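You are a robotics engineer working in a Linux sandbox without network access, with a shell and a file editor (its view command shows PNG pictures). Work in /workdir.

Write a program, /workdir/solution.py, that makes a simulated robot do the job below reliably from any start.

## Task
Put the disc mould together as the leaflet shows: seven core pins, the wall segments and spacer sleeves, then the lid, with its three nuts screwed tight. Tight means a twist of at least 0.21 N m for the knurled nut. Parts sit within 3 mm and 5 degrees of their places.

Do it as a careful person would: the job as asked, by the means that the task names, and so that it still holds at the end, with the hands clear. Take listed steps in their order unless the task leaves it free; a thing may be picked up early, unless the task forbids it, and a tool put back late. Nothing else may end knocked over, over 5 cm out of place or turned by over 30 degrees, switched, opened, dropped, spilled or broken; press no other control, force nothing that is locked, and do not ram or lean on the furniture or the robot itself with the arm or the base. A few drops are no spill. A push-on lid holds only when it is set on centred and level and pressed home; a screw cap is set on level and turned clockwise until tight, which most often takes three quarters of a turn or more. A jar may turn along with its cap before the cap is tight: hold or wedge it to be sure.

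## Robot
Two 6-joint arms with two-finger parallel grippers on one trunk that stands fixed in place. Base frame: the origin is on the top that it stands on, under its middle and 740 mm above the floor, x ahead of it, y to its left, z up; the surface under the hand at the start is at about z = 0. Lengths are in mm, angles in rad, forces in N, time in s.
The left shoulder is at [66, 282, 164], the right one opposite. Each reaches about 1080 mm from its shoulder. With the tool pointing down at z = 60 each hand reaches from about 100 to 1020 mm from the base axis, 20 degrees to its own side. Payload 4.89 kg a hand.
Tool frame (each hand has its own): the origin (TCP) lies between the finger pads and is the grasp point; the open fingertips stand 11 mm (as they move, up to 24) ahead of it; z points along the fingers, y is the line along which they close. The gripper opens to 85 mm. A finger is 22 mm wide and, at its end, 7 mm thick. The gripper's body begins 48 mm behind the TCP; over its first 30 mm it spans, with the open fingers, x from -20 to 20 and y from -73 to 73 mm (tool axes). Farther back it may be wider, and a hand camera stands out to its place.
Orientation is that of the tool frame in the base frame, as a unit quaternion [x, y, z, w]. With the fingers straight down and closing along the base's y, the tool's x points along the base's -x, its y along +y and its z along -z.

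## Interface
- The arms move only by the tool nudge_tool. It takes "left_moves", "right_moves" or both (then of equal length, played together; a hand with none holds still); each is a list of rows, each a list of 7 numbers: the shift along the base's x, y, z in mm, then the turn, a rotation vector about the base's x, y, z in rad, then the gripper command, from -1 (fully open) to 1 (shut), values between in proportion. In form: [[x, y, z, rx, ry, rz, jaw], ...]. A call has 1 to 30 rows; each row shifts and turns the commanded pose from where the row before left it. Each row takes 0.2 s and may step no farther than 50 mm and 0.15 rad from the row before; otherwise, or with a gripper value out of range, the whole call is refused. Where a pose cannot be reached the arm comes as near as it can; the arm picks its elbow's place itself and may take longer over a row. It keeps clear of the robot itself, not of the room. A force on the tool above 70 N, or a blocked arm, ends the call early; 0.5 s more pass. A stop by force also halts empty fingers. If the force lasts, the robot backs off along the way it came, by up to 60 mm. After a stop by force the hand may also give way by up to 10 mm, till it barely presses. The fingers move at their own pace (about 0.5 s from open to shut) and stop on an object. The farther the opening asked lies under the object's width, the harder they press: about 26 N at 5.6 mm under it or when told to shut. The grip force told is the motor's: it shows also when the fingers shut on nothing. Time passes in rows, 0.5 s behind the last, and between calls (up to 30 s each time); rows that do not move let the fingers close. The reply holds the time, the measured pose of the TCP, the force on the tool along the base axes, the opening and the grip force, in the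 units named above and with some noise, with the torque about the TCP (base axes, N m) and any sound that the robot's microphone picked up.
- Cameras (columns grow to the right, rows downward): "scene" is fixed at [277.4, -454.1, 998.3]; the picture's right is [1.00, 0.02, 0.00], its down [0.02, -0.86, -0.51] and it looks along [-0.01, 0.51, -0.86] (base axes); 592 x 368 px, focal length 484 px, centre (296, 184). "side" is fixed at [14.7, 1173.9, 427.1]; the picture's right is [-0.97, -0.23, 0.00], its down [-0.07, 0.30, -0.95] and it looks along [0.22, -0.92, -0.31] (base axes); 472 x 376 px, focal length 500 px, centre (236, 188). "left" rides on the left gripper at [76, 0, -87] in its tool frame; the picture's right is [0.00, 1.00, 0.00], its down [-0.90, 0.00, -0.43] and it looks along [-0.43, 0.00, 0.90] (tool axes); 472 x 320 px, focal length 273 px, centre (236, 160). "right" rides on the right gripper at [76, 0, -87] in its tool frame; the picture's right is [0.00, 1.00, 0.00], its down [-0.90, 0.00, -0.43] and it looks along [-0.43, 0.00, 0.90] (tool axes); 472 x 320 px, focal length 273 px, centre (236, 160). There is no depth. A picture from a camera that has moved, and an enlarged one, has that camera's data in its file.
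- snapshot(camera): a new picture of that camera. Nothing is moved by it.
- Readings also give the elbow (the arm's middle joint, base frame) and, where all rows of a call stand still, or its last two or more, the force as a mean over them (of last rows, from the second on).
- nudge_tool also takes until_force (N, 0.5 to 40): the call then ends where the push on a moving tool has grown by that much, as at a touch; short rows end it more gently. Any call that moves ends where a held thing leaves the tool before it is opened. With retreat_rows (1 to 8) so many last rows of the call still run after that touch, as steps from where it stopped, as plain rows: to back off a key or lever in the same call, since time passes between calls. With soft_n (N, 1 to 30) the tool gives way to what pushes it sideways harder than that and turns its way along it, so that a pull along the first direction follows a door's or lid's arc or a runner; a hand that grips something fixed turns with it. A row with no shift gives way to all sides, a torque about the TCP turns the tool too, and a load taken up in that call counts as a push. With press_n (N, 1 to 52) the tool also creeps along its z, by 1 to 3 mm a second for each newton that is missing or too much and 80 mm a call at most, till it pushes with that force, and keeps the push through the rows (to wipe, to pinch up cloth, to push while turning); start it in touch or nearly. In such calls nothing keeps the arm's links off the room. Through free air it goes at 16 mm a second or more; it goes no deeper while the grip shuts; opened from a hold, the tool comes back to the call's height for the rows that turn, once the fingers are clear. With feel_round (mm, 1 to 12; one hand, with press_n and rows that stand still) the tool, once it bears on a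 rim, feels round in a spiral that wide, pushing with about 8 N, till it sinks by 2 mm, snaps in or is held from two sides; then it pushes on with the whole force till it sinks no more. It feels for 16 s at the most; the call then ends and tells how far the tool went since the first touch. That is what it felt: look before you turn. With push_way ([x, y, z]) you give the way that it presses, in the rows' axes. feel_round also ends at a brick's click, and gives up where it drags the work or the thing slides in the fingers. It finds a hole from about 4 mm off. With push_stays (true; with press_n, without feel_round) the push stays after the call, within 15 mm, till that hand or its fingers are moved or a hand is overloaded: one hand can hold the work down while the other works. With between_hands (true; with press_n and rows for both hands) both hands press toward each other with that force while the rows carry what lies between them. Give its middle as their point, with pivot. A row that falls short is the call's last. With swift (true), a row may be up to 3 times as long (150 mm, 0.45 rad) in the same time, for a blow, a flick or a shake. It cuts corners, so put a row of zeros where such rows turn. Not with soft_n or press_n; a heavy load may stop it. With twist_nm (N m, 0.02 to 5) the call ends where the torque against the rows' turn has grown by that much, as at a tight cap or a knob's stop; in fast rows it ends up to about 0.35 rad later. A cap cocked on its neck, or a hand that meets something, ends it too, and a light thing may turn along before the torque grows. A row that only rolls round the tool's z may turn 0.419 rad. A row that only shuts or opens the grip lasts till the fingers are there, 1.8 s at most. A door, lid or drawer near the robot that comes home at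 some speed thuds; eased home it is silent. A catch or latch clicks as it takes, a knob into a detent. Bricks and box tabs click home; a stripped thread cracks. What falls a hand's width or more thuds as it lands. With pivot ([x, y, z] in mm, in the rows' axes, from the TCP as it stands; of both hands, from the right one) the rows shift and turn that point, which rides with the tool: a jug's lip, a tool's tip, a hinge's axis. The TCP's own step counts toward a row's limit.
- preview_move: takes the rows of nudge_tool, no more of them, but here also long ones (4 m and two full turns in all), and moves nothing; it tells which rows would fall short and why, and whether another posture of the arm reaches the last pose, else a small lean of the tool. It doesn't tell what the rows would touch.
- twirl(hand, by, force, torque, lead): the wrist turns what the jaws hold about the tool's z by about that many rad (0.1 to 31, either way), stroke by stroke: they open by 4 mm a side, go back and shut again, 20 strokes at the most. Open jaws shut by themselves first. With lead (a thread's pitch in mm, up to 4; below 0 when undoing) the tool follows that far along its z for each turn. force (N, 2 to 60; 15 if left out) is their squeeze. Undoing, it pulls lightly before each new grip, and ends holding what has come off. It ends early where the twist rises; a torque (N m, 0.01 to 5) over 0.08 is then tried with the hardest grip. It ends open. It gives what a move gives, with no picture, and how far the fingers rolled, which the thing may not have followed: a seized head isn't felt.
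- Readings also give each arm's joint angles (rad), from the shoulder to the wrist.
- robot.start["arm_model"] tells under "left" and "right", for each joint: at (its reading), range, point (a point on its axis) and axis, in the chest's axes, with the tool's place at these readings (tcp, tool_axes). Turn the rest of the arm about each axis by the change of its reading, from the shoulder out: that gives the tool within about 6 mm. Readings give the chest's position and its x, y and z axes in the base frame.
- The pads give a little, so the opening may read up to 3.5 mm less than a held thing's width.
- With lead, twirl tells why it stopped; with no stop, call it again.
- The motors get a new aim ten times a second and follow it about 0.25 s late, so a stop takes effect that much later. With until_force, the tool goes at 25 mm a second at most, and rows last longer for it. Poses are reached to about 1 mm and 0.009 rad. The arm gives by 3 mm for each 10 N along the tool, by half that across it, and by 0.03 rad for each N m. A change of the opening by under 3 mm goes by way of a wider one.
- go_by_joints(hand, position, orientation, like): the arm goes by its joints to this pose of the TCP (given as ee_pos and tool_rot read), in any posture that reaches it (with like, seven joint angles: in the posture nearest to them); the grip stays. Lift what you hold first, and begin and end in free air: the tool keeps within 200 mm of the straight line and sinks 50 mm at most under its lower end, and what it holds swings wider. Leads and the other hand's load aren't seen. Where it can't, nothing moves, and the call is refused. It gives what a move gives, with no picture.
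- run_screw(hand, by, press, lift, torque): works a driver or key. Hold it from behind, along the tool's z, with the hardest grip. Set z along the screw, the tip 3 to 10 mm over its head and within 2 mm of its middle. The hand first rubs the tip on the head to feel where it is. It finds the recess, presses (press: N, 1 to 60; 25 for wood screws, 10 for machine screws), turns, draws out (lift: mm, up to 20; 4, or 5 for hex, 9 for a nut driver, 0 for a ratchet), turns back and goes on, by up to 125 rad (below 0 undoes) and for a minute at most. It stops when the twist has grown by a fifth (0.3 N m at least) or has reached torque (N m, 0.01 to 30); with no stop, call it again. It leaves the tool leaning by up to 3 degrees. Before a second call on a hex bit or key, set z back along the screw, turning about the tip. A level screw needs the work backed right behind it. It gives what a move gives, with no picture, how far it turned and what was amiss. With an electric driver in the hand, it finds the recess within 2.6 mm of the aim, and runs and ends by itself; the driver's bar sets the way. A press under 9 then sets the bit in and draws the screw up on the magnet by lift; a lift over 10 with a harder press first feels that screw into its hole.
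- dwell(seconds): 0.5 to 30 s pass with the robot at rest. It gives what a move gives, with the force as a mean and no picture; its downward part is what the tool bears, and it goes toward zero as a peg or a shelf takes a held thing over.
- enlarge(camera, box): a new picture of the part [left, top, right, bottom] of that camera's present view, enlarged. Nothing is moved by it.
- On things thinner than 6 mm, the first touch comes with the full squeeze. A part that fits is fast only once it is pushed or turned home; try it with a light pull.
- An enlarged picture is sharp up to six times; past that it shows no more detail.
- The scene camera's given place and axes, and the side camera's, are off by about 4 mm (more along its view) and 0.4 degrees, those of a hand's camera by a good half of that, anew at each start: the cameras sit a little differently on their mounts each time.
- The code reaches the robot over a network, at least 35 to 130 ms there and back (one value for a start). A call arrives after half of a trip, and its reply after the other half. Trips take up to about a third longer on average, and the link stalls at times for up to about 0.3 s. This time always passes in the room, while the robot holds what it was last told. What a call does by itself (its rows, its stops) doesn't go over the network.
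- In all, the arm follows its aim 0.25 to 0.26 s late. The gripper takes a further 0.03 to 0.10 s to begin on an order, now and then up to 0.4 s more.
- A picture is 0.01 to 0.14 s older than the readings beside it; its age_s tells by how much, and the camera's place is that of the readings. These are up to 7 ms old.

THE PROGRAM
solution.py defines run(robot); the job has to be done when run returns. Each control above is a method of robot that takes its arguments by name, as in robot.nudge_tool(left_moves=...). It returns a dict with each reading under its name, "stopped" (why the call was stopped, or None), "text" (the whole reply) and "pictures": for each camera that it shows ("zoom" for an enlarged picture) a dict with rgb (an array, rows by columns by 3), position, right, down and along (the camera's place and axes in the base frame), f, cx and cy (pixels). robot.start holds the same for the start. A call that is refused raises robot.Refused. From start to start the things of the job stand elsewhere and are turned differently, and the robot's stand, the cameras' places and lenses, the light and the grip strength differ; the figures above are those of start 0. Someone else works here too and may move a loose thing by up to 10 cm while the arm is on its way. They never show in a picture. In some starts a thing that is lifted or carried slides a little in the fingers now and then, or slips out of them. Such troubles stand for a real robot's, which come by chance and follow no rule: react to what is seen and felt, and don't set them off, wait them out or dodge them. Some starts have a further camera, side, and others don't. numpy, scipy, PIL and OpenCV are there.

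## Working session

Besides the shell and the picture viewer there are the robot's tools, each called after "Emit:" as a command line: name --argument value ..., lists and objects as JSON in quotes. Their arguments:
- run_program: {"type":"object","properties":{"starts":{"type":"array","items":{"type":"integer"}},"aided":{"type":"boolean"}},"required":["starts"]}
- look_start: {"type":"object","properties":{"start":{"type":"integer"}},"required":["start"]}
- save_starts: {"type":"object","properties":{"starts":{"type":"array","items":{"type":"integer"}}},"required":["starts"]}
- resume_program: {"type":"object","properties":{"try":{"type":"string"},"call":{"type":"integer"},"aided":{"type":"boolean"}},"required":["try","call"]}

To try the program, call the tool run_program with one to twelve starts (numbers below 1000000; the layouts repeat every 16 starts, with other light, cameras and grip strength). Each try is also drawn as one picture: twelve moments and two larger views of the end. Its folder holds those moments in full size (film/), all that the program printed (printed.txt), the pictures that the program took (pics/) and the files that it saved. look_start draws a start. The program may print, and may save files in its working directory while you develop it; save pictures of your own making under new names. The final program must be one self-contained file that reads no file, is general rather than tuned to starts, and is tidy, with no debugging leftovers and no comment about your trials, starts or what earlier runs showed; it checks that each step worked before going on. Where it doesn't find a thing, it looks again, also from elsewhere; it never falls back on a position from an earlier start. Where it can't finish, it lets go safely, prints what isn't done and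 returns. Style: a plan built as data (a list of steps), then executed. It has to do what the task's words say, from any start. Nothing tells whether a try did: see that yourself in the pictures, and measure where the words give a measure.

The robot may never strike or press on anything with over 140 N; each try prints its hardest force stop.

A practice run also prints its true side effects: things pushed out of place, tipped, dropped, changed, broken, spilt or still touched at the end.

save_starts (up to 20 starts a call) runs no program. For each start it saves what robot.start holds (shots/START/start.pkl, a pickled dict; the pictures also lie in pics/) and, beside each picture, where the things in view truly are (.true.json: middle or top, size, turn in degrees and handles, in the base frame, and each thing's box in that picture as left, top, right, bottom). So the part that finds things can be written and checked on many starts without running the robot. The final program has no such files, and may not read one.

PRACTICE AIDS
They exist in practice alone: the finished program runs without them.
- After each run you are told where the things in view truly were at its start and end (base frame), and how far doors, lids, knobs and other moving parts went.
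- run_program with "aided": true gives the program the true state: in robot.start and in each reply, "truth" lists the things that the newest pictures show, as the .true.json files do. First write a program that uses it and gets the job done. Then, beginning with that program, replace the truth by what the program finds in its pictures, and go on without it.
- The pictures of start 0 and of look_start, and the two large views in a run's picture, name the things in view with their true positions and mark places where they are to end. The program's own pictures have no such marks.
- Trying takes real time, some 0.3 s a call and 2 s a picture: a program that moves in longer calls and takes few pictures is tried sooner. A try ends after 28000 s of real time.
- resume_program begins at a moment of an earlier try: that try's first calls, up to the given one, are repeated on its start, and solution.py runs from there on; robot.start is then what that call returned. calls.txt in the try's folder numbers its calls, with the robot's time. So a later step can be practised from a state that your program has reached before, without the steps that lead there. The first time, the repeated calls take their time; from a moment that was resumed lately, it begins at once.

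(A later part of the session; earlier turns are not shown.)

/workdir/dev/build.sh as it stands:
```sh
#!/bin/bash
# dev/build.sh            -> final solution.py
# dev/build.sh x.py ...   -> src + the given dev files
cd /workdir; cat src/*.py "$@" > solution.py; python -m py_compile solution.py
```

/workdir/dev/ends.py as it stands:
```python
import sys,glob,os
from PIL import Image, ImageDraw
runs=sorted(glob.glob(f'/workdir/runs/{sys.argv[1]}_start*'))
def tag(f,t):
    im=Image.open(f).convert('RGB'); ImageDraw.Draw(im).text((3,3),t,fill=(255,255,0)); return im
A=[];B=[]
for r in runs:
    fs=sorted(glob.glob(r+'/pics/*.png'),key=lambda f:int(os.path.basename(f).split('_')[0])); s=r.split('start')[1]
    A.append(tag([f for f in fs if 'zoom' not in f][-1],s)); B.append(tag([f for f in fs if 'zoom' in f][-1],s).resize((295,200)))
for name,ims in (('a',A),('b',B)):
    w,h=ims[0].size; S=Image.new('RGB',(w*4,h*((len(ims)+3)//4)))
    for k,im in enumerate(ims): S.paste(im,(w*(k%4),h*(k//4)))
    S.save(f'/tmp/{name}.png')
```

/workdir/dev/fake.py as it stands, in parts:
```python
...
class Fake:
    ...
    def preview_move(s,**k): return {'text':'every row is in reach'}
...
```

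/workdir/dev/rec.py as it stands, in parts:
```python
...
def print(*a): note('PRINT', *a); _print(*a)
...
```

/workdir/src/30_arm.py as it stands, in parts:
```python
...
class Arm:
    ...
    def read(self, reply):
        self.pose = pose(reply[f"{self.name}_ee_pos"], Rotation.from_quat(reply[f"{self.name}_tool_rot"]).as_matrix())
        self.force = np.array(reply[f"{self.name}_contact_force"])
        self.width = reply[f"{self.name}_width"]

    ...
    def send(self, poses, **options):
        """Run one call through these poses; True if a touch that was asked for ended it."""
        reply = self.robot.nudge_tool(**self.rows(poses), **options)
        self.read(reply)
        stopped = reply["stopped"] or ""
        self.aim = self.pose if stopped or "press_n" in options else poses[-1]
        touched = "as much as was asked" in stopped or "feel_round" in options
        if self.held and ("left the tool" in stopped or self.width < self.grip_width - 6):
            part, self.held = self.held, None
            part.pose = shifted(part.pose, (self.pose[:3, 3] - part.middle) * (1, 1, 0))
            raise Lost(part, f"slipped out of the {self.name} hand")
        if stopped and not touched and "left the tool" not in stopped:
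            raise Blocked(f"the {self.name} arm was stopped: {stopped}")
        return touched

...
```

View /tmp/a.png

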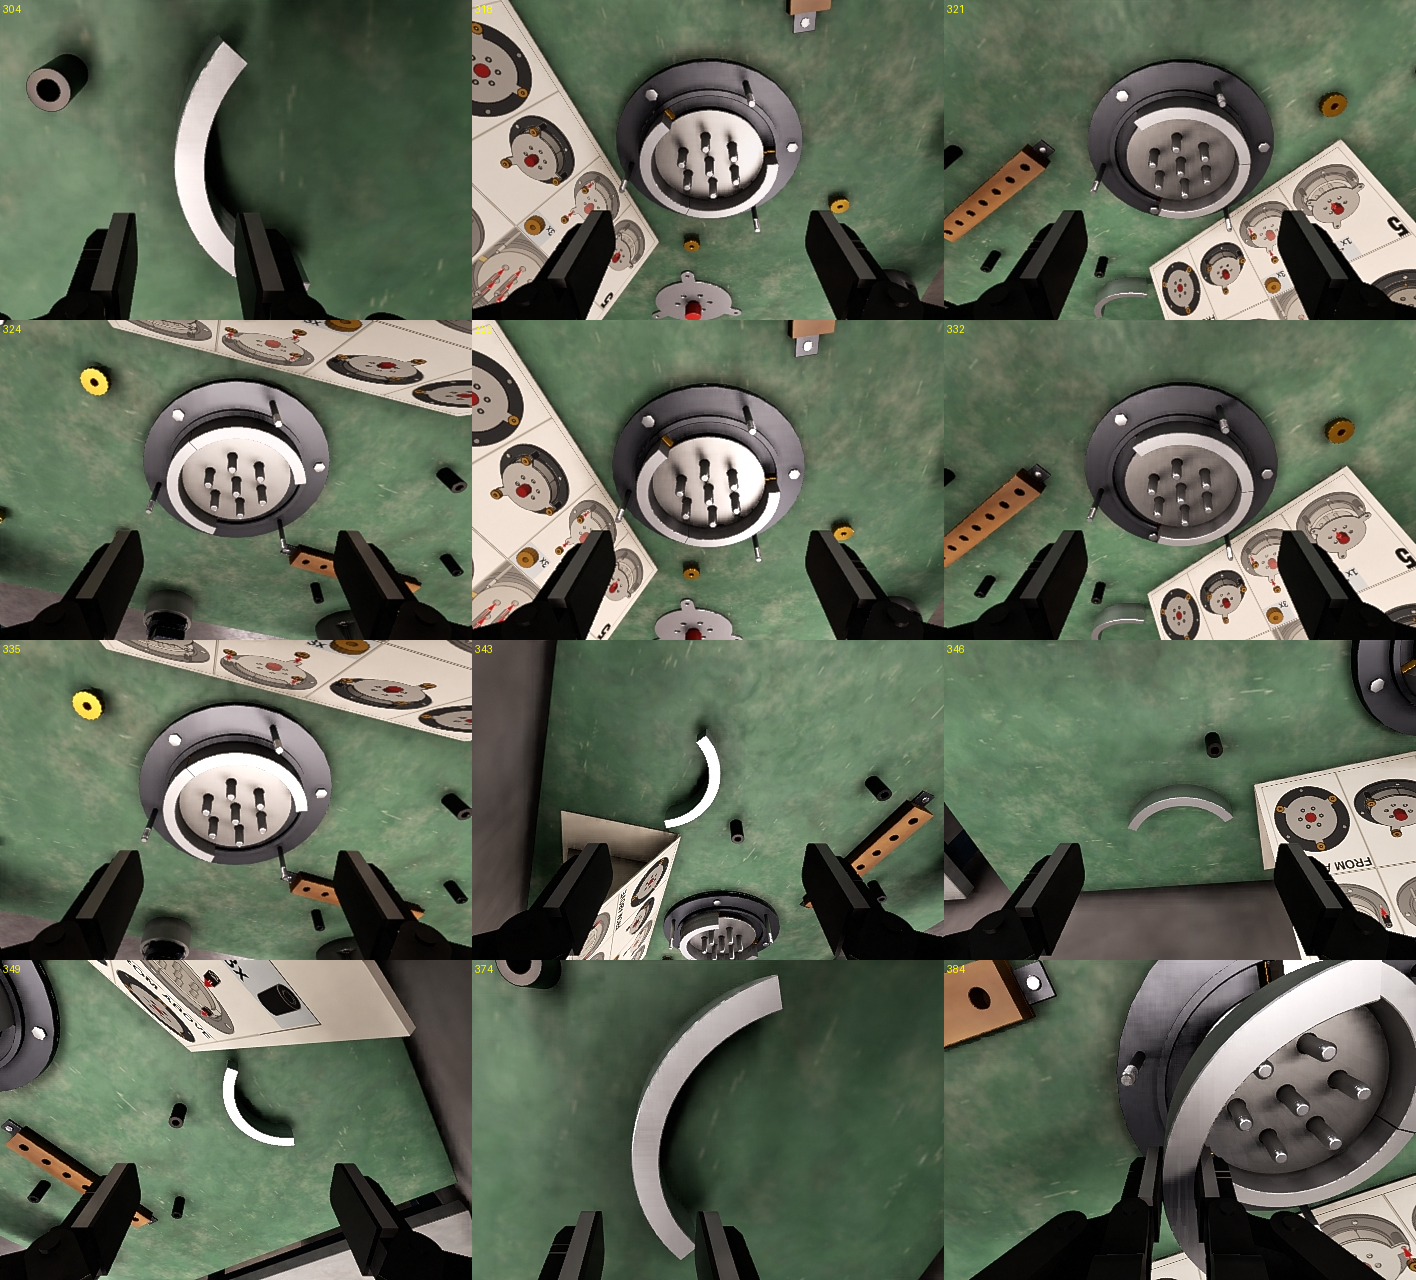

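```bash
cd /workdir
cat > dev/t_preview.py <<'E'
def run(robot):
    def probe(n, row):
        rows = [[v * (-1) ** i for v in row] + [-1] for i in range(n)]
        try:
            r = robot.preview_move(left_moves=rows)["text"][:40]
        except robot.Refused as e:
            r = "REFUSED " + str(e)[:70]
        print(n, row, r.replace("\n", " "))
    for n, d in ((25, 149), (25, 151), (22, 151), (23, 151), (20, 151), (21, 151), (30, 149), (10, 399), (10, 449), (10, 451)):
        probe(n, [0, d, 0, 0, 0, 0])
    for n, a in ((25, .44), (25, .46), (22, .46), (23, .46)):
        probe(n, [0, 0, 0, 0, 0, a])
        probe(n, [0, 20, 0, 0, 0, a])
E
cp dev/t_preview.py solution.py
```

```text
(no output)
```

Emit:
run_program --starts '[79]' --aided true

```text
start 79: the program ran to its end; ended at 2 s after 18 calls; force stops 0; side effects: none; picture: runs/030_start79/film.png
truly, at the start (base frame, mm): core pin middle [255.0, -186.0, 32.0], turned 90.0 degrees; wall segment middle [392.0, -288.0, 18.0], turned -92.0 degrees; spacer sleeve middle [490.0, -283.0, 18.0], turned 106.0 degrees; wall segment middle [105.0, -123.0, 18.0], turned -69.0 degrees; spacer sleeve middle [177.0, -258.0, 18.0], turned 38.0 degrees; wall segment middle [568.0, -352.0, 18.0], turned 103.0 degrees; spacer sleeve middle [347.0, -437.0, 18.0], turned -54.0 degrees; mould lid middle [472.0, 403.0, 19.0], turned 177.0 degrees; knurled nut middle [439.0, 198.0, 8.0], turned 52.0 degrees; knurled nut middle [183.0, 128.0, 8.0], turned -151.0 degrees; knurled nut middle [158.0, 330.0, 8.0], turned 97.0 degrees; leaflet middle [627.0, -4.0, 133.0], turned -81.0 degrees
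truly, at the end (base frame, mm): core pin middle [255.0, -186.0, 32.0], turned 90.0 degrees; wall segment middle [392.0, -288.0, 18.0], turned -92.0 degrees; spacer sleeve middle [490.0, -283.0, 18.0], turned 106.0 degrees; wall segment middle [105.0, -123.0, 18.0], turned -69.0 degrees; spacer sleeve middle [177.0, -258.0, 18.0], turned 38.0 degrees; wall segment middle [568.0, -352.0, 18.0], turned 103.0 degrees; spacer sleeve middle [347.0, -437.0, 18.0], turned -54.0 degrees; mould lid middle [472.0, 403.0, 19.0], turned 177.0 degrees; knurled nut middle [439.0, 198.0, 8.0], turned 52.0 degrees; knurled nut middle [183.0, 128.0, 8.0], turned -151.0 degrees; knurled nut middle [158.0, 330.0, 8.0], turned 97.0 degrees; leaflet middle [627.0, -4.0, 133.0], turned -81.0 degrees
25 [0, 149, 0, 0, 0, 0] every row is in reach
25 [0, 151, 0, 0, 0, 0] every row is in reach
22 [0, 151, 0, 0, 0, 0] every row is in reach
23 [0, 151, 0, 0, 0, 0] every row is in reach
20 [0, 151, 0, 0, 0, 0] every row is in reach
21 [0, 151, 0, 0, 0, 0] every row is in reach
30 [0, 149, 0, 0, 0, 0] REFUSED row 27 goes too far
10 [0, 399, 0, 0, 0, 0] every row is in reach
10 [0, 449, 0, 0, 0, 0] REFUSED row 9 goes too far
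10 [0, 451, 0, 0, 0, 0] REFUSED row 9 goes too far
25 [0, 0, 0, 0, 0, 0.44] every row is in reach
25 [0, 20, 0, 0, 0, 0.44] every row is in reach
25 [0, 0, 0, 0, 0, 0.46] every row is in reach
25 [0, 20, 0, 0, 0, 0.46] every row is in reach
22 [0, 0, 0, 0, 0, 0.46] every row is in reach
22 [0, 20, 0, 0, 0, 0.46] every row is in reach
23 [0, 0, 0, 0, 0, 0.46] every row is in reach
23 [0, 20, 0, 0, 0, 0.46] every row is in reach
```

```bash
cd /workdir; cp old/solution_v5.py solution.py; cat $(ls -d runs/*start79 | tail -1)/printed.txt
```

```text
25 [0, 149, 0, 0, 0, 0] every row is in reach
25 [0, 151, 0, 0, 0, 0] every row is in reach
22 [0, 151, 0, 0, 0, 0] every row is in reach
23 [0, 151, 0, 0, 0, 0] every row is in reach
20 [0, 151, 0, 0, 0, 0] every row is in reach
21 [0, 151, 0, 0, 0, 0] every row is in reach
30 [0, 149, 0, 0, 0, 0] REFUSED row 27 goes too far
10 [0, 399, 0, 0, 0, 0] every row is in reach
10 [0, 449, 0, 0, 0, 0] REFUSED row 9 goes too far
10 [0, 451, 0, 0, 0, 0] REFUSED row 9 goes too far
25 [0, 0, 0, 0, 0, 0.44] every row is in reach
25 [0, 20, 0, 0, 0, 0.44] every row is in reach
25 [0, 0, 0, 0, 0, 0.46] every row is in reach
25 [0, 20, 0, 0, 0, 0.46] every row is in reach
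22 [0, 0, 0, 0, 0, 0.46] every row is in reach
22 [0, 20, 0, 0, 0, 0.46] every row is in reach
23 [0, 0, 0, 0, 0, 0.46] every row is in reach
23 [0, 20, 0, 0, 0, 0.46] every row is in reach
```

```bash
cd /workdir; python - <<'E'
p='src/30_arm.py'; s=open(p).read()
old='''        if stopped and not touched and "left the tool" not in stopped:
            raise Blocked'''
new='''        if "left the tool" in stopped:  # a late notice of a slip that the fingers' width has shown already
            return self.send(poses, **options)
        if stopped and not touched:
            raise Blocked'''
assert s.count(old)==1
open(p,'w').write(s.replace(old,new))
E
dev/build.sh; diff solution.py old/solution_v5.py; cp solution.py old/solution_v6.py; rm -rf old/src_v6; cp -r src old/src_v6
```

```text
764,766c764
<         if "left the tool" in stopped:  # a late notice of a slip that the fingers' width has shown already
<             return self.send(poses, **options)
<         if stopped and not touched:
---
>         if stopped and not touched and "left the tool" not in stopped:
```

Emit:
run_program --starts '[79,84,85,86,87,88,89,90,91,92,93,94]'

```text
start 79: the program ran to its end; ended at 1301 s after 497 calls; force stops 0; side effects: none; picture: runs/031_start79/film.png
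truly, at the start (base frame, mm): core pin middle [255.0, -186.0, 32.0], turned 90.0 degrees; wall segment middle [392.0, -288.0, 18.0], turned -92.0 degrees; spacer sleeve middle [490.0, -283.0, 18.0], turned 106.0 degrees; wall segment middle [105.0, -123.0, 18.0], turned -69.0 degrees; spacer sleeve middle [177.0, -258.0, 18.0], turned 38.0 degrees; wall segment middle [568.0, -352.0, 18.0], turned 103.0 degrees; spacer sleeve middle [347.0, -437.0, 18.0], turned -54.0 degrees; mould lid middle [472.0, 403.0, 19.0], turned 177.0 degrees; knurled nut middle [439.0, 198.0, 8.0], turned 52.0 degrees; knurled nut middle [183.0, 128.0, 8.0], turned -151.0 degrees; knurled nut middle [158.0, 330.0, 8.0], turned 97.0 degrees; leaflet middle [627.0, -4.0, 133.0], turned -81.0 degrees
truly, at the end (base frame, mm): core pin middle [380.0, 0.0, 31.0], turned 90.0 degrees; core pin middle [413.0, 19.0, 31.0], turned 76.0 degrees; core pin middle [380.0, 38.0, 31.0], turned 106.0 degrees; core pin middle [347.0, 19.0, 31.0], turned 105.0 degrees; core pin middle [347.0, -19.0, 31.0], turned -150.0 degrees; wall segment middle [348.0, 56.0, 32.0], turned 30.0 degrees; spacer sleeve middle [493.0, 0.0, 32.0], turned 66.0 degrees; wall segment middle [444.0, 0.0, 32.0], turned -90.0 degrees; spacer sleeve middle [323.0, 98.0, 32.0], turned 68.0 degrees; wall segment middle [347.0, -56.0, 32.0], turned 150.0 degrees; spacer sleeve middle [324.0, -98.0, 32.0], turned 37.0 degrees; mould lid middle [370.0, -15.0, 69.0], turned 150.0 degrees; knurled nut middle [493.0, 0.0, 64.0], turned 5.0 degrees; knurled nut middle [323.0, 98.0, 64.0], turned -160.0 degrees; knurled nut middle [324.0, -98.0, 64.0], turned -17.0 degrees
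fit sleeve 1: a sleeve slipped out of the left hand
nut 1 is down and holds a twist of 0.33 N m
nut 2 is down and holds a twist of 0.33 N m
nut 3 is down and holds a twist of 0.33 N m
The mould is together and its nuts are tight.

start 84: the program ran to its end; ended at 1308 s after 510 calls; force stops 0; side effects: none; picture: runs/031_start84/film.png
truly, at the start (base frame, mm): core pin middle [255.0, -86.0, 32.0], turned 90.0 degrees; core pin middle [255.0, -124.0, 32.0], turned 90.0 degrees; core pin middle [255.0, -162.0, 32.0], turned 90.0 degrees; core pin middle [255.0, -200.0, 32.0], turned 90.0 degrees; core pin middle [255.0, -238.0, 32.0], turned 90.0 degrees; core pin middle [255.0, -276.0, 32.0], turned 90.0 degrees; core pin middle [255.0, -314.0, 32.0], turned 90.0 degrees; wall segment middle [396.0, -143.0, 18.0], turned -68.0 degrees; spacer sleeve middle [403.0, -268.0, 18.0], turned -67.0 degrees; wall segment middle [367.0, -376.0, 18.0], turned 34.0 degrees; spacer sleeve middle [229.0, 35.0, 18.0], turned 29.0 degrees; wall segment middle [560.0, -196.0, 18.0], turned -2.0 degrees; spacer sleeve middle [523.0, -25.0, 18.0], turned 127.0 degrees; mould lid middle [449.0, 503.0, 19.0], turned -17.0 degrees; knurled nut middle [240.0, 252.0, 8.0], turned -3.0 degrees; knurled nut middle [342.0, 300.0, 8.0], turned 175.0 degrees
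truly, at the end (base frame, mm): core pin middle [380.0, 100.0, 31.0], turned 89.0 degrees; core pin middle [413.0, 119.0, 31.0], turned 90.0 degrees; core pin middle [380.0, 138.0, 31.0], turned 105.0 degrees; core pin middle [347.0, 119.0, 31.0], turned 105.0 degrees; core pin middle [347.0, 81.0, 31.0], turned 90.0 degrees; core pin middle [380.0, 62.0, 31.0], turned 104.0 degrees; core pin middle [413.0, 81.0, 31.0], turned -150.0 degrees; wall segment middle [444.0, 101.0, 32.0], turned -90.0 degrees; spacer sleeve middle [324.0, 2.0, 32.0], turned -8.0 degrees; wall segment middle [348.0, 44.0, 32.0], turned 150.0 degrees; spacer sleeve middle [324.0, 197.0, 32.0], turned 98.0 degrees; wall segment middle [348.0, 156.0, 32.0], turned 30.0 degrees; spacer sleeve middle [493.0, 99.0, 32.0], turned 113.0 degrees; mould lid middle [399.0, 99.0, 69.0], turned -90.0 degrees; knurled nut middle [323.0, 198.0, 64.0], turned -24.0 degrees; knurled nut middle [493.0, 100.0, 64.0], turned 113.0 degrees
fit segment 1: a segment was not between the fingers
nut 1 is down and holds a twist of 0.33 N m
nut 2 is down and holds a twist of 0.26 N m
nut 3 is down and holds a twist of 0.33 N m
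The mould is together and its nuts are tight.

start 85: the program ran to its end; ended at 1246 s after 491 calls; force stops 0; side effects: none; picture: runs/031_start85/film.png
truly, at the start (base frame, mm): core pin middle [255.0, -186.0, 32.0], turned 90.0 degrees; core pin middle [255.0, -224.0, 32.0], turned 90.0 degrees; core pin middle [255.0, -262.0, 32.0], turned 90.0 degrees; core pin middle [255.0, -300.0, 32.0], turned 90.0 degrees; core pin middle [255.0, -338.0, 32.0], turned 90.0 degrees; core pin middle [255.0, -376.0, 32.0], turned 90.0 degrees; core pin middle [255.0, -414.0, 32.0], turned 90.0 degrees; wall segment middle [363.0, -346.0, 18.0], turned -83.0 degrees; spacer sleeve middle [181.0, -374.0, 18.0], turned -30.0 degrees; wall segment middle [105.0, -175.0, 18.0], turned 63.0 degrees; spacer sleeve middle [452.0, -407.0, 18.0], turned 77.0 degrees; wall segment middle [373.0, -181.0, 18.0], turned 147.0 degrees; spacer sleeve middle [487.0, -145.0, 18.0], turned -124.0 degrees; mould lid middle [301.0, 398.0, 19.0], turned 33.0 degrees; knurled nut middle [156.0, 208.0, 8.0], turned -70.0 degrees; knurled nut middle [336.0, 205.0, 8.0], turned 139.0 degrees
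truly, at the end (base frame, mm): core pin middle [380.0, 0.0, 31.0], turned 90.0 degrees; core pin middle [413.0, 19.0, 31.0], turned 90.0 degrees; core pin middle [380.0, 38.0, 31.0], turned 105.0 degrees; core pin middle [347.0, 19.0, 31.0], turned 105.0 degrees; core pin middle [347.0, -19.0, 31.0], turned -150.0 degrees; core pin middle [380.0, -38.0, 31.0], turned 105.0 degrees; core pin middle [413.0, -19.0, 31.0], turned 105.0 degrees; wall segment middle [348.0, -56.0, 32.0], turned 150.0 degrees; spacer sleeve middle [324.0, 99.0, 32.0], turned 53.0 degrees; wall segment middle [348.0, 56.0, 32.0], turned 30.0 degrees; spacer sleeve middle [323.0, -98.0, 32.0], turned 151.0 degrees; wall segment middle [444.0, 0.0, 32.0], turned -90.0 degrees; spacer sleeve middle [493.0, 0.0, 32.0], turned -81.0 degrees; mould lid middle [371.0, 16.0, 69.0], turned 30.0 degrees; knurled nut middle [324.0, -98.0, 64.0], turned -140.0 degrees; knurled nut middle [493.0, 0.0, 64.0], turned 75.0 degrees
fit sleeve 1: a sleeve was not between the fingers
nut 1 is down and holds a twist of 0.33 N m
nut 2 is down and holds a twist of 0.33 N m
nut 3 is down and holds a twist of 0.33 N m
The mould is together and its nuts are tight.

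start 86: the program ran to its end; ended at 1451 s after 575 calls; force stops 0; side effects: none; picture: runs/031_start86/film.png
truly, at the start (base frame, mm): core pin middle [255.0, -36.0, 32.0], turned 90.0 degrees; core pin middle [255.0, -74.0, 32.0], turned 90.0 degrees; core pin middle [255.0, -112.0, 32.0], turned 90.0 degrees; core pin middle [255.0, -150.0, 32.0], turned 90.0 degrees; core pin middle [255.0, -188.0, 32.0], turned 90.0 degrees; core pin middle [255.0, -226.0, 32.0], turned 90.0 degrees; core pin middle [255.0, -264.0, 32.0], turned 90.0 degrees; wall segment middle [344.0, -155.0, 18.0], turned 84.0 degrees; spacer sleeve middle [15.0, -90.0, 18.0], turned -35.0 degrees; wall segment middle [433.0, -148.0, 18.0], turned -97.0 degrees; spacer sleeve middle [337.0, -368.0, 18.0], turned -33.0 degrees; wall segment middle [579.0, -223.0, 18.0], turned 0.0 degrees; spacer sleeve middle [187.0, -71.0, 18.0], turned -43.0 degrees; mould lid middle [459.0, 556.0, 19.0], turned -101.0 degrees; knurled nut middle [255.0, 323.0, 8.0], turned -136.0 degrees; knurled nut middle [489.0, 260.0, 8.0], turned 17.0 degrees
truly, at the end (base frame, mm): core pin middle [380.0, 150.0, 31.0], turned 106.0 degrees; core pin middle [413.0, 169.0, 31.0], turned 90.0 degrees; core pin middle [380.0, 188.0, 31.0], turned 105.0 degrees; core pin middle [347.0, 169.0, 31.0], turned 116.0 degrees; core pin middle [347.0, 131.0, 31.0], turned 91.0 degrees; core pin middle [380.0, 112.0, 31.0], turned 105.0 degrees; core pin middle [413.0, 131.0, 31.0], turned 151.0 degrees; wall segment middle [444.0, 150.0, 32.0], turned -90.0 degrees; spacer sleeve middle [324.0, 248.0, 32.0], turned -3.0 degrees; wall segment middle [348.0, 206.0, 32.0], turned 30.0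 degrees; spacer sleeve middle [324.0, 52.0, 32.0], turned 38.0 degrees; wall segment middle [348.0, 94.0, 32.0], turned 151.0 degrees; spacer sleeve middle [493.0, 150.0, 32.0], turned -87.0 degrees; mould lid middle [370.0, 134.0, 69.0], turned 150.0 degrees; knurled nut middle [324.0, 248.0, 64.0], turned 143.0 degrees; knurled nut middle [493.0, 150.0, 64.0], turned -63.0 degrees
fit segment 1: a segment was not between the fingers
fit segment 2: a segment slipped out of the right hand
fit lid 1: a lid slipped out of the left hand
nut 1 is down and holds a twist of 0.33 N m
nut 2 is down and holds a twist of 0.33 N m
nut 3 is down and holds a twist of 0.33 N m
The mould is together and its nuts are tight.

start 87: the program ran to its end; ended at 1292 s after 507 calls; force stops 0; side effects: none; picture: runs/031_start87/film.png
truly, at the start (base frame, mm): core pin middle [255.0, -86.0, 32.0], turned 90.0 degrees; core pin middle [255.0, -162.0, 32.0], turned 90.0 degrees; core pin middle [255.0, -200.0, 32.0], turned 90.0 degrees; core pin middle [255.0, -238.0, 32.0], turned 90.0 degrees; core pin middle [255.0, -276.0, 32.0], turned 90.0 degrees; core pin middle [255.0, -314.0, 32.0], turned 90.0 degrees; wall segment middle [371.0, -378.0, 18.0], turned -37.0 degrees; spacer sleeve middle [320.0, -152.0, 18.0], turned -81.0 degrees; wall segment middle [403.0, -182.0, 18.0], turned -90.0 degrees; spacer sleeve middle [579.0, -188.0, 18.0], turned -35.0 degrees; wall segment middle [486.0, -155.0, 18.0], turned -87.0 degrees; spacer sleeve middle [57.0, -140.0, 18.0], turned -29.0 degrees; mould lid middle [441.0, 469.0, 19.0], turned 164.0 degrees; knurled nut middle [107.0, 183.0, 8.0], turned -125.0 degrees; knurled nut middle [250.0,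 208.0, 8.0], turned 153.0 degrees; knurled nut middle [191.0, 314.0, 8.0], turned 87.0 degrees
truly, at the end (base frame, mm): core pin middle [413.0, 119.0, 31.0], turned 90.0 degrees; core pin middle [380.0, 138.0, 31.0], turned 105.0 degrees; core pin middle [347.0, 119.0, 31.0], turned 105.0 degrees; core pin middle [347.0, 81.0, 31.0], turned 89.0 degrees; core pin middle [380.0, 62.0, 31.0], turned 105.0 degrees; core pin middle [413.0, 81.0, 31.0], turned -150.0 degrees; wall segment middle [348.0, 44.0, 32.0], turned 150.0 degrees; spacer sleeve middle [324.0, 198.0, 32.0], turned -7.0 degrees; wall segment middle [444.0, 100.0, 32.0], turned -90.0 degrees; spacer sleeve middle [493.0, 99.0, 32.0], turned -52.0 degrees; wall segment middle [348.0, 156.0, 32.0], turned 30.0 degrees; spacer sleeve middle [323.0, 2.0, 32.0], turned -30.0 degrees; mould lid middle [370.0, 83.0, 69.0], turned 150.0 degrees; knurled nut middle [324.0, 2.0, 64.0], turned -178.0 degrees; knurled nut middle [493.0, 100.0, 64.0], turned 119.0 degrees; knurled nut middle [324.0, 198.0, 64.0], turned 50.0 degrees
fit segment 1: a segment was not between the fingers
nut 1 is down and holds a twist of 0.33 N m
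nut 2 is down and holds a twist of 0.33 N m
nut 3 is down and holds a twist of 0.33 N m
The mould is together and its nuts are tight.

start 88: the program ran to its end; ended at 1242 s after 468 calls; force stops 0; side effects: none; picture: runs/031_start88/film.png
truly, at the start (base frame, mm): core pin middle [255.0, -286.0, 32.0], turned 90.0 degrees; core pin middle [255.0, -324.0, 32.0], turned 90.0 degrees; core pin middle [255.0, -362.0, 32.0], turned 90.0 degrees; core pin middle [255.0, -400.0, 32.0], turned 90.0 degrees; core pin middle [255.0, -438.0, 32.0], turned 90.0 degrees; core pin middle [255.0, -476.0, 32.0], turned 90.0 degrees; core pin middle [255.0, -514.0, 32.0], turned 90.0 degrees; wall segment middle [411.0, -385.0, 18.0], turned -82.0 degrees; spacer sleeve middle [519.0, -260.0, 18.0], turned 107.0 degrees; wall segment middle [89.0, -158.0, 18.0], turned 100.0 degrees; spacer sleeve middle [311.0, -502.0, 18.0], turned 22.0 degrees; wall segment middle [383.0, -644.0, 18.0], turned -43.0 degrees; spacer sleeve middle [454.0, -256.0, 18.0], turned -114.0 degrees; mould lid middle [390.0, 154.0, 19.0], turned 103.0 degrees; knurled nut middle [138.0, -12.0, 8.0], turned 16.0 degrees; knurled nut middle [89.0, 201.0, 8.0], turned -124.0 degrees
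truly, at the end (base frame, mm): core pin middle [380.0, -61.0, 31.0], turned 105.0 degrees; core pin middle [347.0, -81.0, 31.0], turned 105.0 degrees; core pin middle [347.0, -119.0, 31.0], turned -60.0 degrees; core pin middle [380.0, -138.0, 31.0], turned 135.0 degrees; core pin middle [413.0, -119.0, 31.0], turned -150.0 degrees; wall segment middle [444.0, -100.0, 32.0], turned -90.0 degrees; spacer sleeve middle [324.0, -2.0, 32.0], turned -127.0 degrees; wall segment middle [348.0, -44.0, 32.0], turned 30.0 degrees; spacer sleeve middle [324.0, -198.0, 32.0], turned 112.0 degrees; wall segment middle [349.0, -156.0, 32.0], turned 150.0 degrees; spacer sleeve middle [493.0, -100.0, 32.0], turned -113.0 degrees; mould lid middle [371.0, -83.0, 69.0], turned 30.0 degrees; knurled nut middle [493.0, -100.0, 64.0], turned -50.0 degrees; knurled nut middle [324.0, -198.0, 64.0], turned 147.0 degrees; knurled nut middle [324.0, -2.0, 64.0], turned 26.0 degrees
nut 1 is down and holds a twist of 0.33 N m
nut 2 is down and holds a twist of 0.33 N m
nut 3 is down and holds a twist of 0.33 N m
The mould is together and its nuts are tight.

start 89: the program ran to its end; ended at 1474 s after 590 calls; force stops 0; side effects: none; picture: runs/031_start89/film.png
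truly, at the start (base frame, mm): core pin middle [255.0, -386.0, 32.0], turned 90.0 degrees; core pin middle [255.0, -424.0, 32.0], turned 90.0 degrees; core pin middle [255.0, -462.0, 32.0], turned 90.0 degrees; core pin middle [255.0, -500.0, 32.0], turned 90.0 degrees; core pin middle [255.0, -538.0, 32.0], turned 90.0 degrees; core pin middle [255.0, -576.0, 32.0], turned 90.0 degrees; core pin middle [255.0, -614.0, 32.0], turned 90.0 degrees; wall segment middle [214.0, -147.0, 18.0], turned -105.0 degrees; spacer sleeve middle [47.0, -587.0, 18.0], turned 34.0 degrees; wall segment middle [392.0, -456.0, 18.0], turned 87.0 degrees; spacer sleeve middle [468.0, -646.0, 18.0], turned -126.0 degrees; wall segment middle [637.0, -490.0, 18.0], turned 11.0 degrees; spacer sleeve middle [469.0, -536.0, 18.0], turned -139.0 degrees; mould lid middle [409.0, 118.0, 19.0], turned -105.0 degrees; knurled nut middle [184.0, -393.0, 8.0], turned -117.0 degrees; knurled nut middle [214.0, 154.0, 8.0], turned -25.0 degrees
truly, at the end (base frame, mm): core pin middle [380.0, -200.0, 31.0], turned 105.0 degrees; core pin middle [413.0, -181.0, 31.0], turned 105.0 degrees; core pin middle [380.0, -162.0, 31.0], turned 160.0 degrees; core pin middle [347.0, -181.0, 31.0], turned -139.0 degrees; core pin middle [347.0, -219.0, 31.0], turned -149.0 degrees; core pin middle [380.0, -238.0, 31.0], turned 165.0 degrees; core pin middle [413.0, -219.0, 31.0], turned 164.0 degrees; wall segment middle [444.0, -199.0, 32.0], turned -89.0 degrees; spacer sleeve middle [323.0, -103.0, 32.0], turned 63.0 degrees; wall segment middle [348.0, -144.0, 32.0], turned 29.0 degrees; spacer sleeve middle [324.0, -298.0, 32.0], turned -21.0 degrees; wall segment middle [349.0, -255.0, 32.0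], turned 151.0 degrees; spacer sleeve middle [493.0, -199.0, 32.0], turned -95.0 degrees; mould lid middle [398.0, -200.0, 69.0], turned -90.0 degrees; knurled nut middle [324.0, -298.0, 64.0], turned -36.0 degrees; knurled nut middle [324.0, -102.0, 64.0], turned -76.0 degrees
fit pin 3: a pin slipped out of the left hand
fit segment 2: a segment slipped out of the right hand
fit segment 3: a segment was not between the fingers
nut 1 is down and holds a twist of 0.33 N m
nut 2 is down and holds a twist of 0.33 N m
nut 3 is down and holds a twist of 0.33 N m
The mould is together and its nuts are tight.

start 90: the program ran to its end; ended at 1292 s after 500 calls; force stops 0; side effects: none; picture: runs/031_start90/film.png
truly, at the start (base frame, mm): core pin middle [255.0, -186.0, 32.0], turned 90.0 degrees; core pin middle [255.0, -224.0, 32.0], turned 90.0 degrees; core pin middle [255.0, -262.0, 32.0], turned 90.0 degrees; core pin middle [255.0, -300.0, 32.0], turned 90.0 degrees; core pin middle [255.0, -338.0, 32.0], turned 90.0 degrees; core pin middle [255.0, -376.0, 32.0], turned 90.0 degrees; core pin middle [255.0, -414.0, 32.0], turned 90.0 degrees; wall segment middle [361.0, -470.0, 18.0], turned -26.0 degrees; spacer sleeve middle [185.0, -339.0, 18.0], turned -116.0 degrees; wall segment middle [464.0, -211.0, 18.0], turned -72.0 degrees; spacer sleeve middle [195.0, -413.0, 18.0], turned 16.0 degrees; wall segment middle [550.0, -478.0, 18.0], turned 153.0 degrees; spacer sleeve middle [371.0, -261.0, 18.0], turned 93.0 degrees; mould lid middle [382.0, 332.0, 19.0], turned 16.0 degrees; knurled nut middle [113.0, 113.0, 8.0], turned -51.0 degrees; knurled nut middle [65.0, 200.0, 8.0], turned -56.0 degrees
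truly, at the end (base frame, mm): core pin middle [380.0, 0.0, 31.0], turned 89.0 degrees; core pin middle [413.0, 19.0, 31.0], turned 90.0 degrees; core pin middle [380.0, 38.0, 31.0], turned 105.0 degrees; core pin middle [347.0, 19.0, 31.0], turned 105.0 degrees; core pin middle [347.0, -19.0, 31.0], turned 90.0 degrees; core pin middle [380.0, -38.0, 31.0], turned 106.0 degrees; core pin middle [413.0, -19.0, 31.0], turned 105.0 degrees; wall segment middle [348.0, 56.0, 32.0], turned 30.0 degrees; spacer sleeve middle [323.0, 97.0, 32.0], turned -57.0 degrees; wall segment middle [444.0, 0.0, 32.0], turned -90.0 degrees; spacer sleeve middle [324.0, -98.0, 32.0], turned 45.0 degrees; wall segment middle [348.0, -56.0, 32.0], turned 150.0 degrees; spacer sleeve middle [493.0, -1.0, 32.0], turned 107.0 degrees; mould lid middle [370.0, 16.0, 69.0], turned 30.0 degrees; knurled nut middle [493.0, 0.0, 64.0], turned -52.0 degrees; knurled nut middle [324.0, 98.0, 64.0], turned -115.0 degrees
fit lid 1: a lid was not between the fingers
nut 1 is down and holds a twist of 0.33 N m
nut 2 is down and holds a twist of 0.33 N m
nut 3 is down and holds a twist of 0.33 N m
The mould is together and its nuts are tight.

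start 91: the program ran to its end; ended at 1217 s after 469 calls; force stops 0; side effects: none; picture: runs/031_start91/film.png
truly, at the start (base frame, mm): core pin middle [255.0, -286.0, 32.0], turned 90.0 degrees; core pin middle [255.0, -324.0, 32.0], turned 90.0 degrees; core pin middle [255.0, -362.0, 32.0], turned 90.0 degrees; core pin middle [255.0, -400.0, 32.0], turned 90.0 degrees; core pin middle [255.0, -438.0, 32.0], turned 90.0 degrees; core pin middle [255.0, -476.0, 32.0], turned 90.0 degrees; core pin middle [255.0, -514.0, 32.0], turned 90.0 degrees; wall segment middle [92.0, -174.0, 18.0], turned 97.0 degrees; spacer sleeve middle [407.0, -583.0, 18.0], turned -135.0 degrees; wall segment middle [406.0, -371.0, 18.0], turned -91.0 degrees; spacer sleeve middle [344.0, -443.0, 18.0], turned -117.0 degrees; wall segment middle [524.0, -372.0, 18.0], turned -83.0 degrees; spacer sleeve middle [349.0, -558.0, 18.0], turned -170.0 degrees; mould lid middle [325.0, 202.0, 19.0], turned 91.0 degrees; knurled nut middle [301.0, 47.0, 8.0], turned -98.0 degrees; knurled nut middle [119.0, 23.0, 8.0], turned -27.0 degrees
truly, at the end (base frame, mm): core pin middle [380.0, -100.0, 31.0], turned 75.0 degrees; core pin middle [413.0, -81.0, 31.0], turned 75.0 degrees; core pin middle [380.0, -62.0, 31.0], turned 105.0 degrees; core pin middle [347.0, -81.0, 31.0], turned 90.0 degrees; core pin middle [347.0, -119.0, 31.0], turned -60.0 degrees; core pin middle [380.0, -138.0, 31.0], turned 134.0 degrees; core pin middle [413.0, -119.0, 31.0], turned -150.0 degrees; wall segment middle [348.0, -156.0, 32.0], turned 150.0 degrees; spacer sleeve middle [324.0, -197.0, 32.0], turned -30.0 degrees; wall segment middle [444.0, -100.0, 32.0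], turned -90.0 degrees; spacer sleeve middle [493.0, -100.0, 32.0], turned -71.0 degrees; wall segment middle [349.0, -44.0, 32.0], turned 30.0 degrees; spacer sleeve middle [324.0, -2.0, 32.0], turned -6.0 degrees; mould lid middle [371.0, -82.0, 69.0], turned 30.0 degrees; knurled nut middle [493.0, -100.0, 64.0], turned 169.0 degrees; knurled nut middle [324.0, -198.0, 64.0], turned 159.0 degrees
nut 1 is down and holds a twist of 0.33 N m
nut 2 is down and holds a twist of 0.33 N m
nut 3 is down and holds a twist of 0.33 N m
The mould is together and its nuts are tight.

start 92: the program ran to its end; ended at 1478 s after 590 calls; force stops 0; side effects: none; picture: runs/031_start92/film.png
truly, at the start (base frame, mm): core pin middle [255.0, -36.0, 32.0], turned 90.0 degrees; core pin middle [255.0, -74.0, 32.0], turned 90.0 degrees; core pin middle [255.0, -112.0, 32.0], turned 90.0 degrees; core pin middle [255.0, -150.0, 32.0], turned 90.0 degrees; core pin middle [255.0, -188.0, 32.0], turned 90.0 degrees; core pin middle [255.0, -226.0, 32.0], turned 90.0 degrees; core pin middle [255.0, -264.0, 32.0], turned 90.0 degrees; wall segment middle [290.0, 11.0, 18.0], turned -2.0 degrees; spacer sleeve middle [570.0, -138.0, 18.0], turned 77.0 degrees; wall segment middle [347.0, -131.0, 18.0], turned -90.0 degrees; spacer sleeve middle [456.0, -53.0, 18.0], turned -54.0 degrees; wall segment middle [385.0, -411.0, 18.0], turned 60.0 degrees; spacer sleeve middle [516.0, -258.0, 18.0], turned 26.0 degrees; mould lid middle [450.0, 533.0, 19.0], turned -20.0 degrees; knurled nut middle [236.0, 270.0, 8.0], turned -47.0 degrees; knurled nut middle [183.0, 176.0, 8.0], turned 160.0 degrees
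truly, at the end (base frame, mm): core pin middle [380.0, 150.0, 31.0], turned 90.0 degrees; core pin middle [413.0, 169.0, 31.0], turned 90.0 degrees; core pin middle [380.0, 188.0, 31.0], turned 102.0 degrees; core pin middle [347.0, 169.0, 31.0], turned 105.0 degrees; core pin middle [347.0, 131.0, 31.0], turned 90.0 degrees; core pin middle [380.0, 112.0, 31.0], turned 105.0 degrees; core pin middle [413.0, 131.0, 31.0], turned 150.0 degrees; wall segment middle [348.0, 206.0, 32.0], turned 30.0 degrees; spacer sleeve middle [324.0, 247.0, 32.0], turned 172.0 degrees; wall segment middle [444.0, 150.0, 32.0], turned -90.0 degrees; spacer sleeve middle [493.0, 149.0, 32.0], turned -111.0 degrees; wall segment middle [348.0, 95.0, 32.0], turned 149.0 degrees; spacer sleeve middle [323.0, 53.0, 32.0], turned 83.0 degrees; mould lid middle [399.0, 150.0, 69.0], turned -90.0 degrees; knurled nut middle [493.0, 150.0, 64.0], turned -94.0 degrees; knurled nut middle [324.0, 248.0, 64.0], turned 138.0 degrees
fit segment 1: a segment slipped out of the right hand
fit sleeve 1: a sleeve slipped out of the right hand
nut 1 is down and holds a twist of 0.33 N m
nut 2 is down and holds a twist of 0.33 N m
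nut 3 is down and holds a twist of 0.33 N m
The mould is together and its nuts are tight.

start 93: the program ran to its end; ended at 1293 s after 494 calls; force stops 0; side effects: none; picture: runs/031_start93/film.png
truly, at the start (base frame, mm): core pin middle [255.0, -86.0, 32.0], turned 90.0 degrees; core pin middle [255.0, -124.0, 32.0], turned 90.0 degrees; core pin middle [255.0, -162.0, 32.0], turned 90.0 degrees; core pin middle [255.0, -200.0, 32.0], turned 90.0 degrees; core pin middle [255.0, -238.0, 32.0], turned 90.0 degrees; core pin middle [255.0, -276.0, 32.0], turned 90.0 degrees; core pin middle [255.0, -314.0, 32.0], turned 90.0 degrees; wall segment middle [324.0, -134.0, 18.0], turned -87.0 degrees; spacer sleeve middle [192.0, 72.0, 18.0], turned -123.0 degrees; wall segment middle [414.0, -171.0, 18.0], turned -90.0 degrees; spacer sleeve middle [567.0, -307.0, 18.0], turned -93.0 degrees; wall segment middle [493.0, -110.0, 18.0], turned -96.0 degrees; spacer sleeve middle [116.0, -32.0, 18.0], turned -123.0 degrees; mould lid middle [351.0, 435.0, 19.0], turned -106.0 degrees; knurled nut middle [191.0, -23.0, 8.0], turned -35.0 degrees; knurled nut middle [416.0, 260.0, 8.0], turned -108.0 degrees
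truly, at the end (base frame, mm): core pin middle [413.0, 119.0, 31.0], turned 90.0 degrees; core pin middle [380.0, 62.0, 31.0], turned 105.0 degrees; core pin middle [413.0, 81.0, 31.0], turned -150.0 degrees; wall segment middle [444.0, 100.0, 32.0], turned -90.0 degrees; spacer sleeve middle [492.0, 100.0, 32.0], turned 176.0 degrees; wall segment middle [349.0, 44.0, 32.0], turned 150.0 degrees; spacer sleeve middle [324.0, 2.0, 32.0], turned -49.0 degrees; wall segment middle [349.0, 156.0, 32.0], turned 30.0 degrees; spacer sleeve middle [324.0, 199.0, 32.0], turned 126.0 degrees; mould lid middle [371.0, 83.0, 69.0], turned 150.0 degrees; knurled nut middle [324.0, 2.0, 64.0], turned -76.0 degrees; knurled nut middle [493.0, 100.0, 64.0], turned 174.0 degrees; knurled nut middle [323.0, 198.0, 64.0], turned 96.0 degrees
nut 1 is down and holds a twist of 0.33 N m
put nut 2 on: a nut was not between the fingers
nut 2 is down and holds a twist of 0.33 N m
nut 3 is down and holds a twist of 0.33 N m
The mould is together and its nuts are tight.

start 94: the program ran to its end; ended at 1264 s after 473 calls; force stops 0; side effects: none; picture: runs/031_start94/film.png
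truly, at the start (base frame, mm): core pin middle [255.0, -36.0, 32.0], turned 90.0 degrees; core pin middle [255.0, -74.0, 32.0], turned 90.0 degrees; core pin middle [255.0, -112.0, 32.0], turned 90.0 degrees; core pin middle [255.0, -150.0, 32.0], turned 90.0 degrees; core pin middle [255.0, -188.0, 32.0], turned 90.0 degrees; core pin middle [255.0, -226.0, 32.0], turned 90.0 degrees; core pin middle [255.0, -264.0, 32.0], turned 90.0 degrees; wall segment middle [340.0, -82.0, 18.0], turned -89.0 degrees; spacer sleeve middle [69.0, 61.0, 18.0], turned 97.0 degrees; wall segment middle [523.0, -160.0, 18.0], turned -169.0 degrees; spacer sleeve middle [183.0, -191.0, 18.0], turned 83.0 degrees; wall segment middle [366.0, -377.0, 18.0], turned 150.0 degrees; spacer sleeve middle [627.0, -263.0, 18.0], turned 67.0 degrees; mould lid middle [396.0, 442.0, 19.0], turned -80.0 degrees; knurled nut middle [221.0, 506.0, 8.0], turned 29.0 degrees; knurled nut middle [129.0, 200.0, 8.0], turned -129.0 degrees
truly, at the end (base frame, mm): core pin middle [380.0, 150.0, 31.0], turned 90.0 degrees; core pin middle [413.0, 169.0, 31.0], turned 90.0 degrees; core pin middle [380.0, 188.0, 31.0], turned 104.0 degrees; core pin middle [347.0, 169.0, 31.0], turned 105.0 degrees; core pin middle [347.0, 131.0, 31.0], turned 89.0 degrees; core pin middle [380.0, 112.0, 31.0], turned 105.0 degrees; core pin middle [413.0, 131.0, 31.0], turned 150.0 degrees; wall segment middle [444.0, 149.0, 32.0], turned -90.0 degrees; spacer sleeve middle [493.0, 151.0, 32.0], turned -127.0 degrees; wall segment middle [348.0, 206.0, 32.0], turned 30.0 degrees; spacer sleeve middle [324.0, 248.0, 32.0], turned 174.0 degrees; wall segment middle [348.0, 95.0, 32.0], turned 150.0 degrees;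 spacer sleeve middle [323.0, 53.0, 32.0], turned 112.0 degrees; mould lid middle [398.0, 150.0, 69.0], turned -90.0 degrees; knurled nut middle [323.0, 52.0, 64.0], turned -41.0 degrees; knurled nut middle [493.0, 150.0, 64.0], turned 168.0 degrees
nut 1 is down and holds a twist of 0.33 N m
nut 2 is down and holds a twist of 0.33 N m
nut 3 is down and holds a twist of 0.33 N m
The mould is together and its nuts are tight.
```

```bash
cd /workdir
for s in 79 86 89 92; do echo == $s; for n in $(awk '$1>76{d=$2-p; if ($4=="nudge_tool" && q=="preview_move" && d<0.95) print $1} {p=$2;q=$4}' runs/031_start$s/calls.txt); do sed -n "$((n-3)),$((n+3))p" runs/031_start$s/calls.txt | awk '{printf "%s:%s:%s ", $1,$2,substr($4,1,3)}'; echo; done; done; cd dev; python ends.py 031; ls ../runs/031_start84/film
```

```text
== 79
290:491.4:pre 291:493.1:nud 292:493.5:pre 293:494.3:nud 294:494.4:pre 295:496.2:nud 296:496.5:pre 
== 86
286:491.4:pre 287:493.1:nud 288:493.2:pre 289:494.0:nud 290:495.8:nud 291:496.1:pre 292:500.4:nud 
== 89
130:245.1:pre 131:246.7:nud 132:247.5:pre 133:248.3:nud 134:250.8:nud 135:256.8:nud 136:262.8:nud 
== 92
225:365.0:pre 226:366.5:nud 227:366.9:pre 228:367.7:nud 229:367.8:pre 230:369.5:nud 231:369.9:pre 
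00_0s.png
01_45s.png
02_89s.png
03_113s.png
04_176s.png
05_251s.png
06_353s.png
07_495s.png
08_676s.png
09_872s.png
10_1102s.png
11_1308s.png
```

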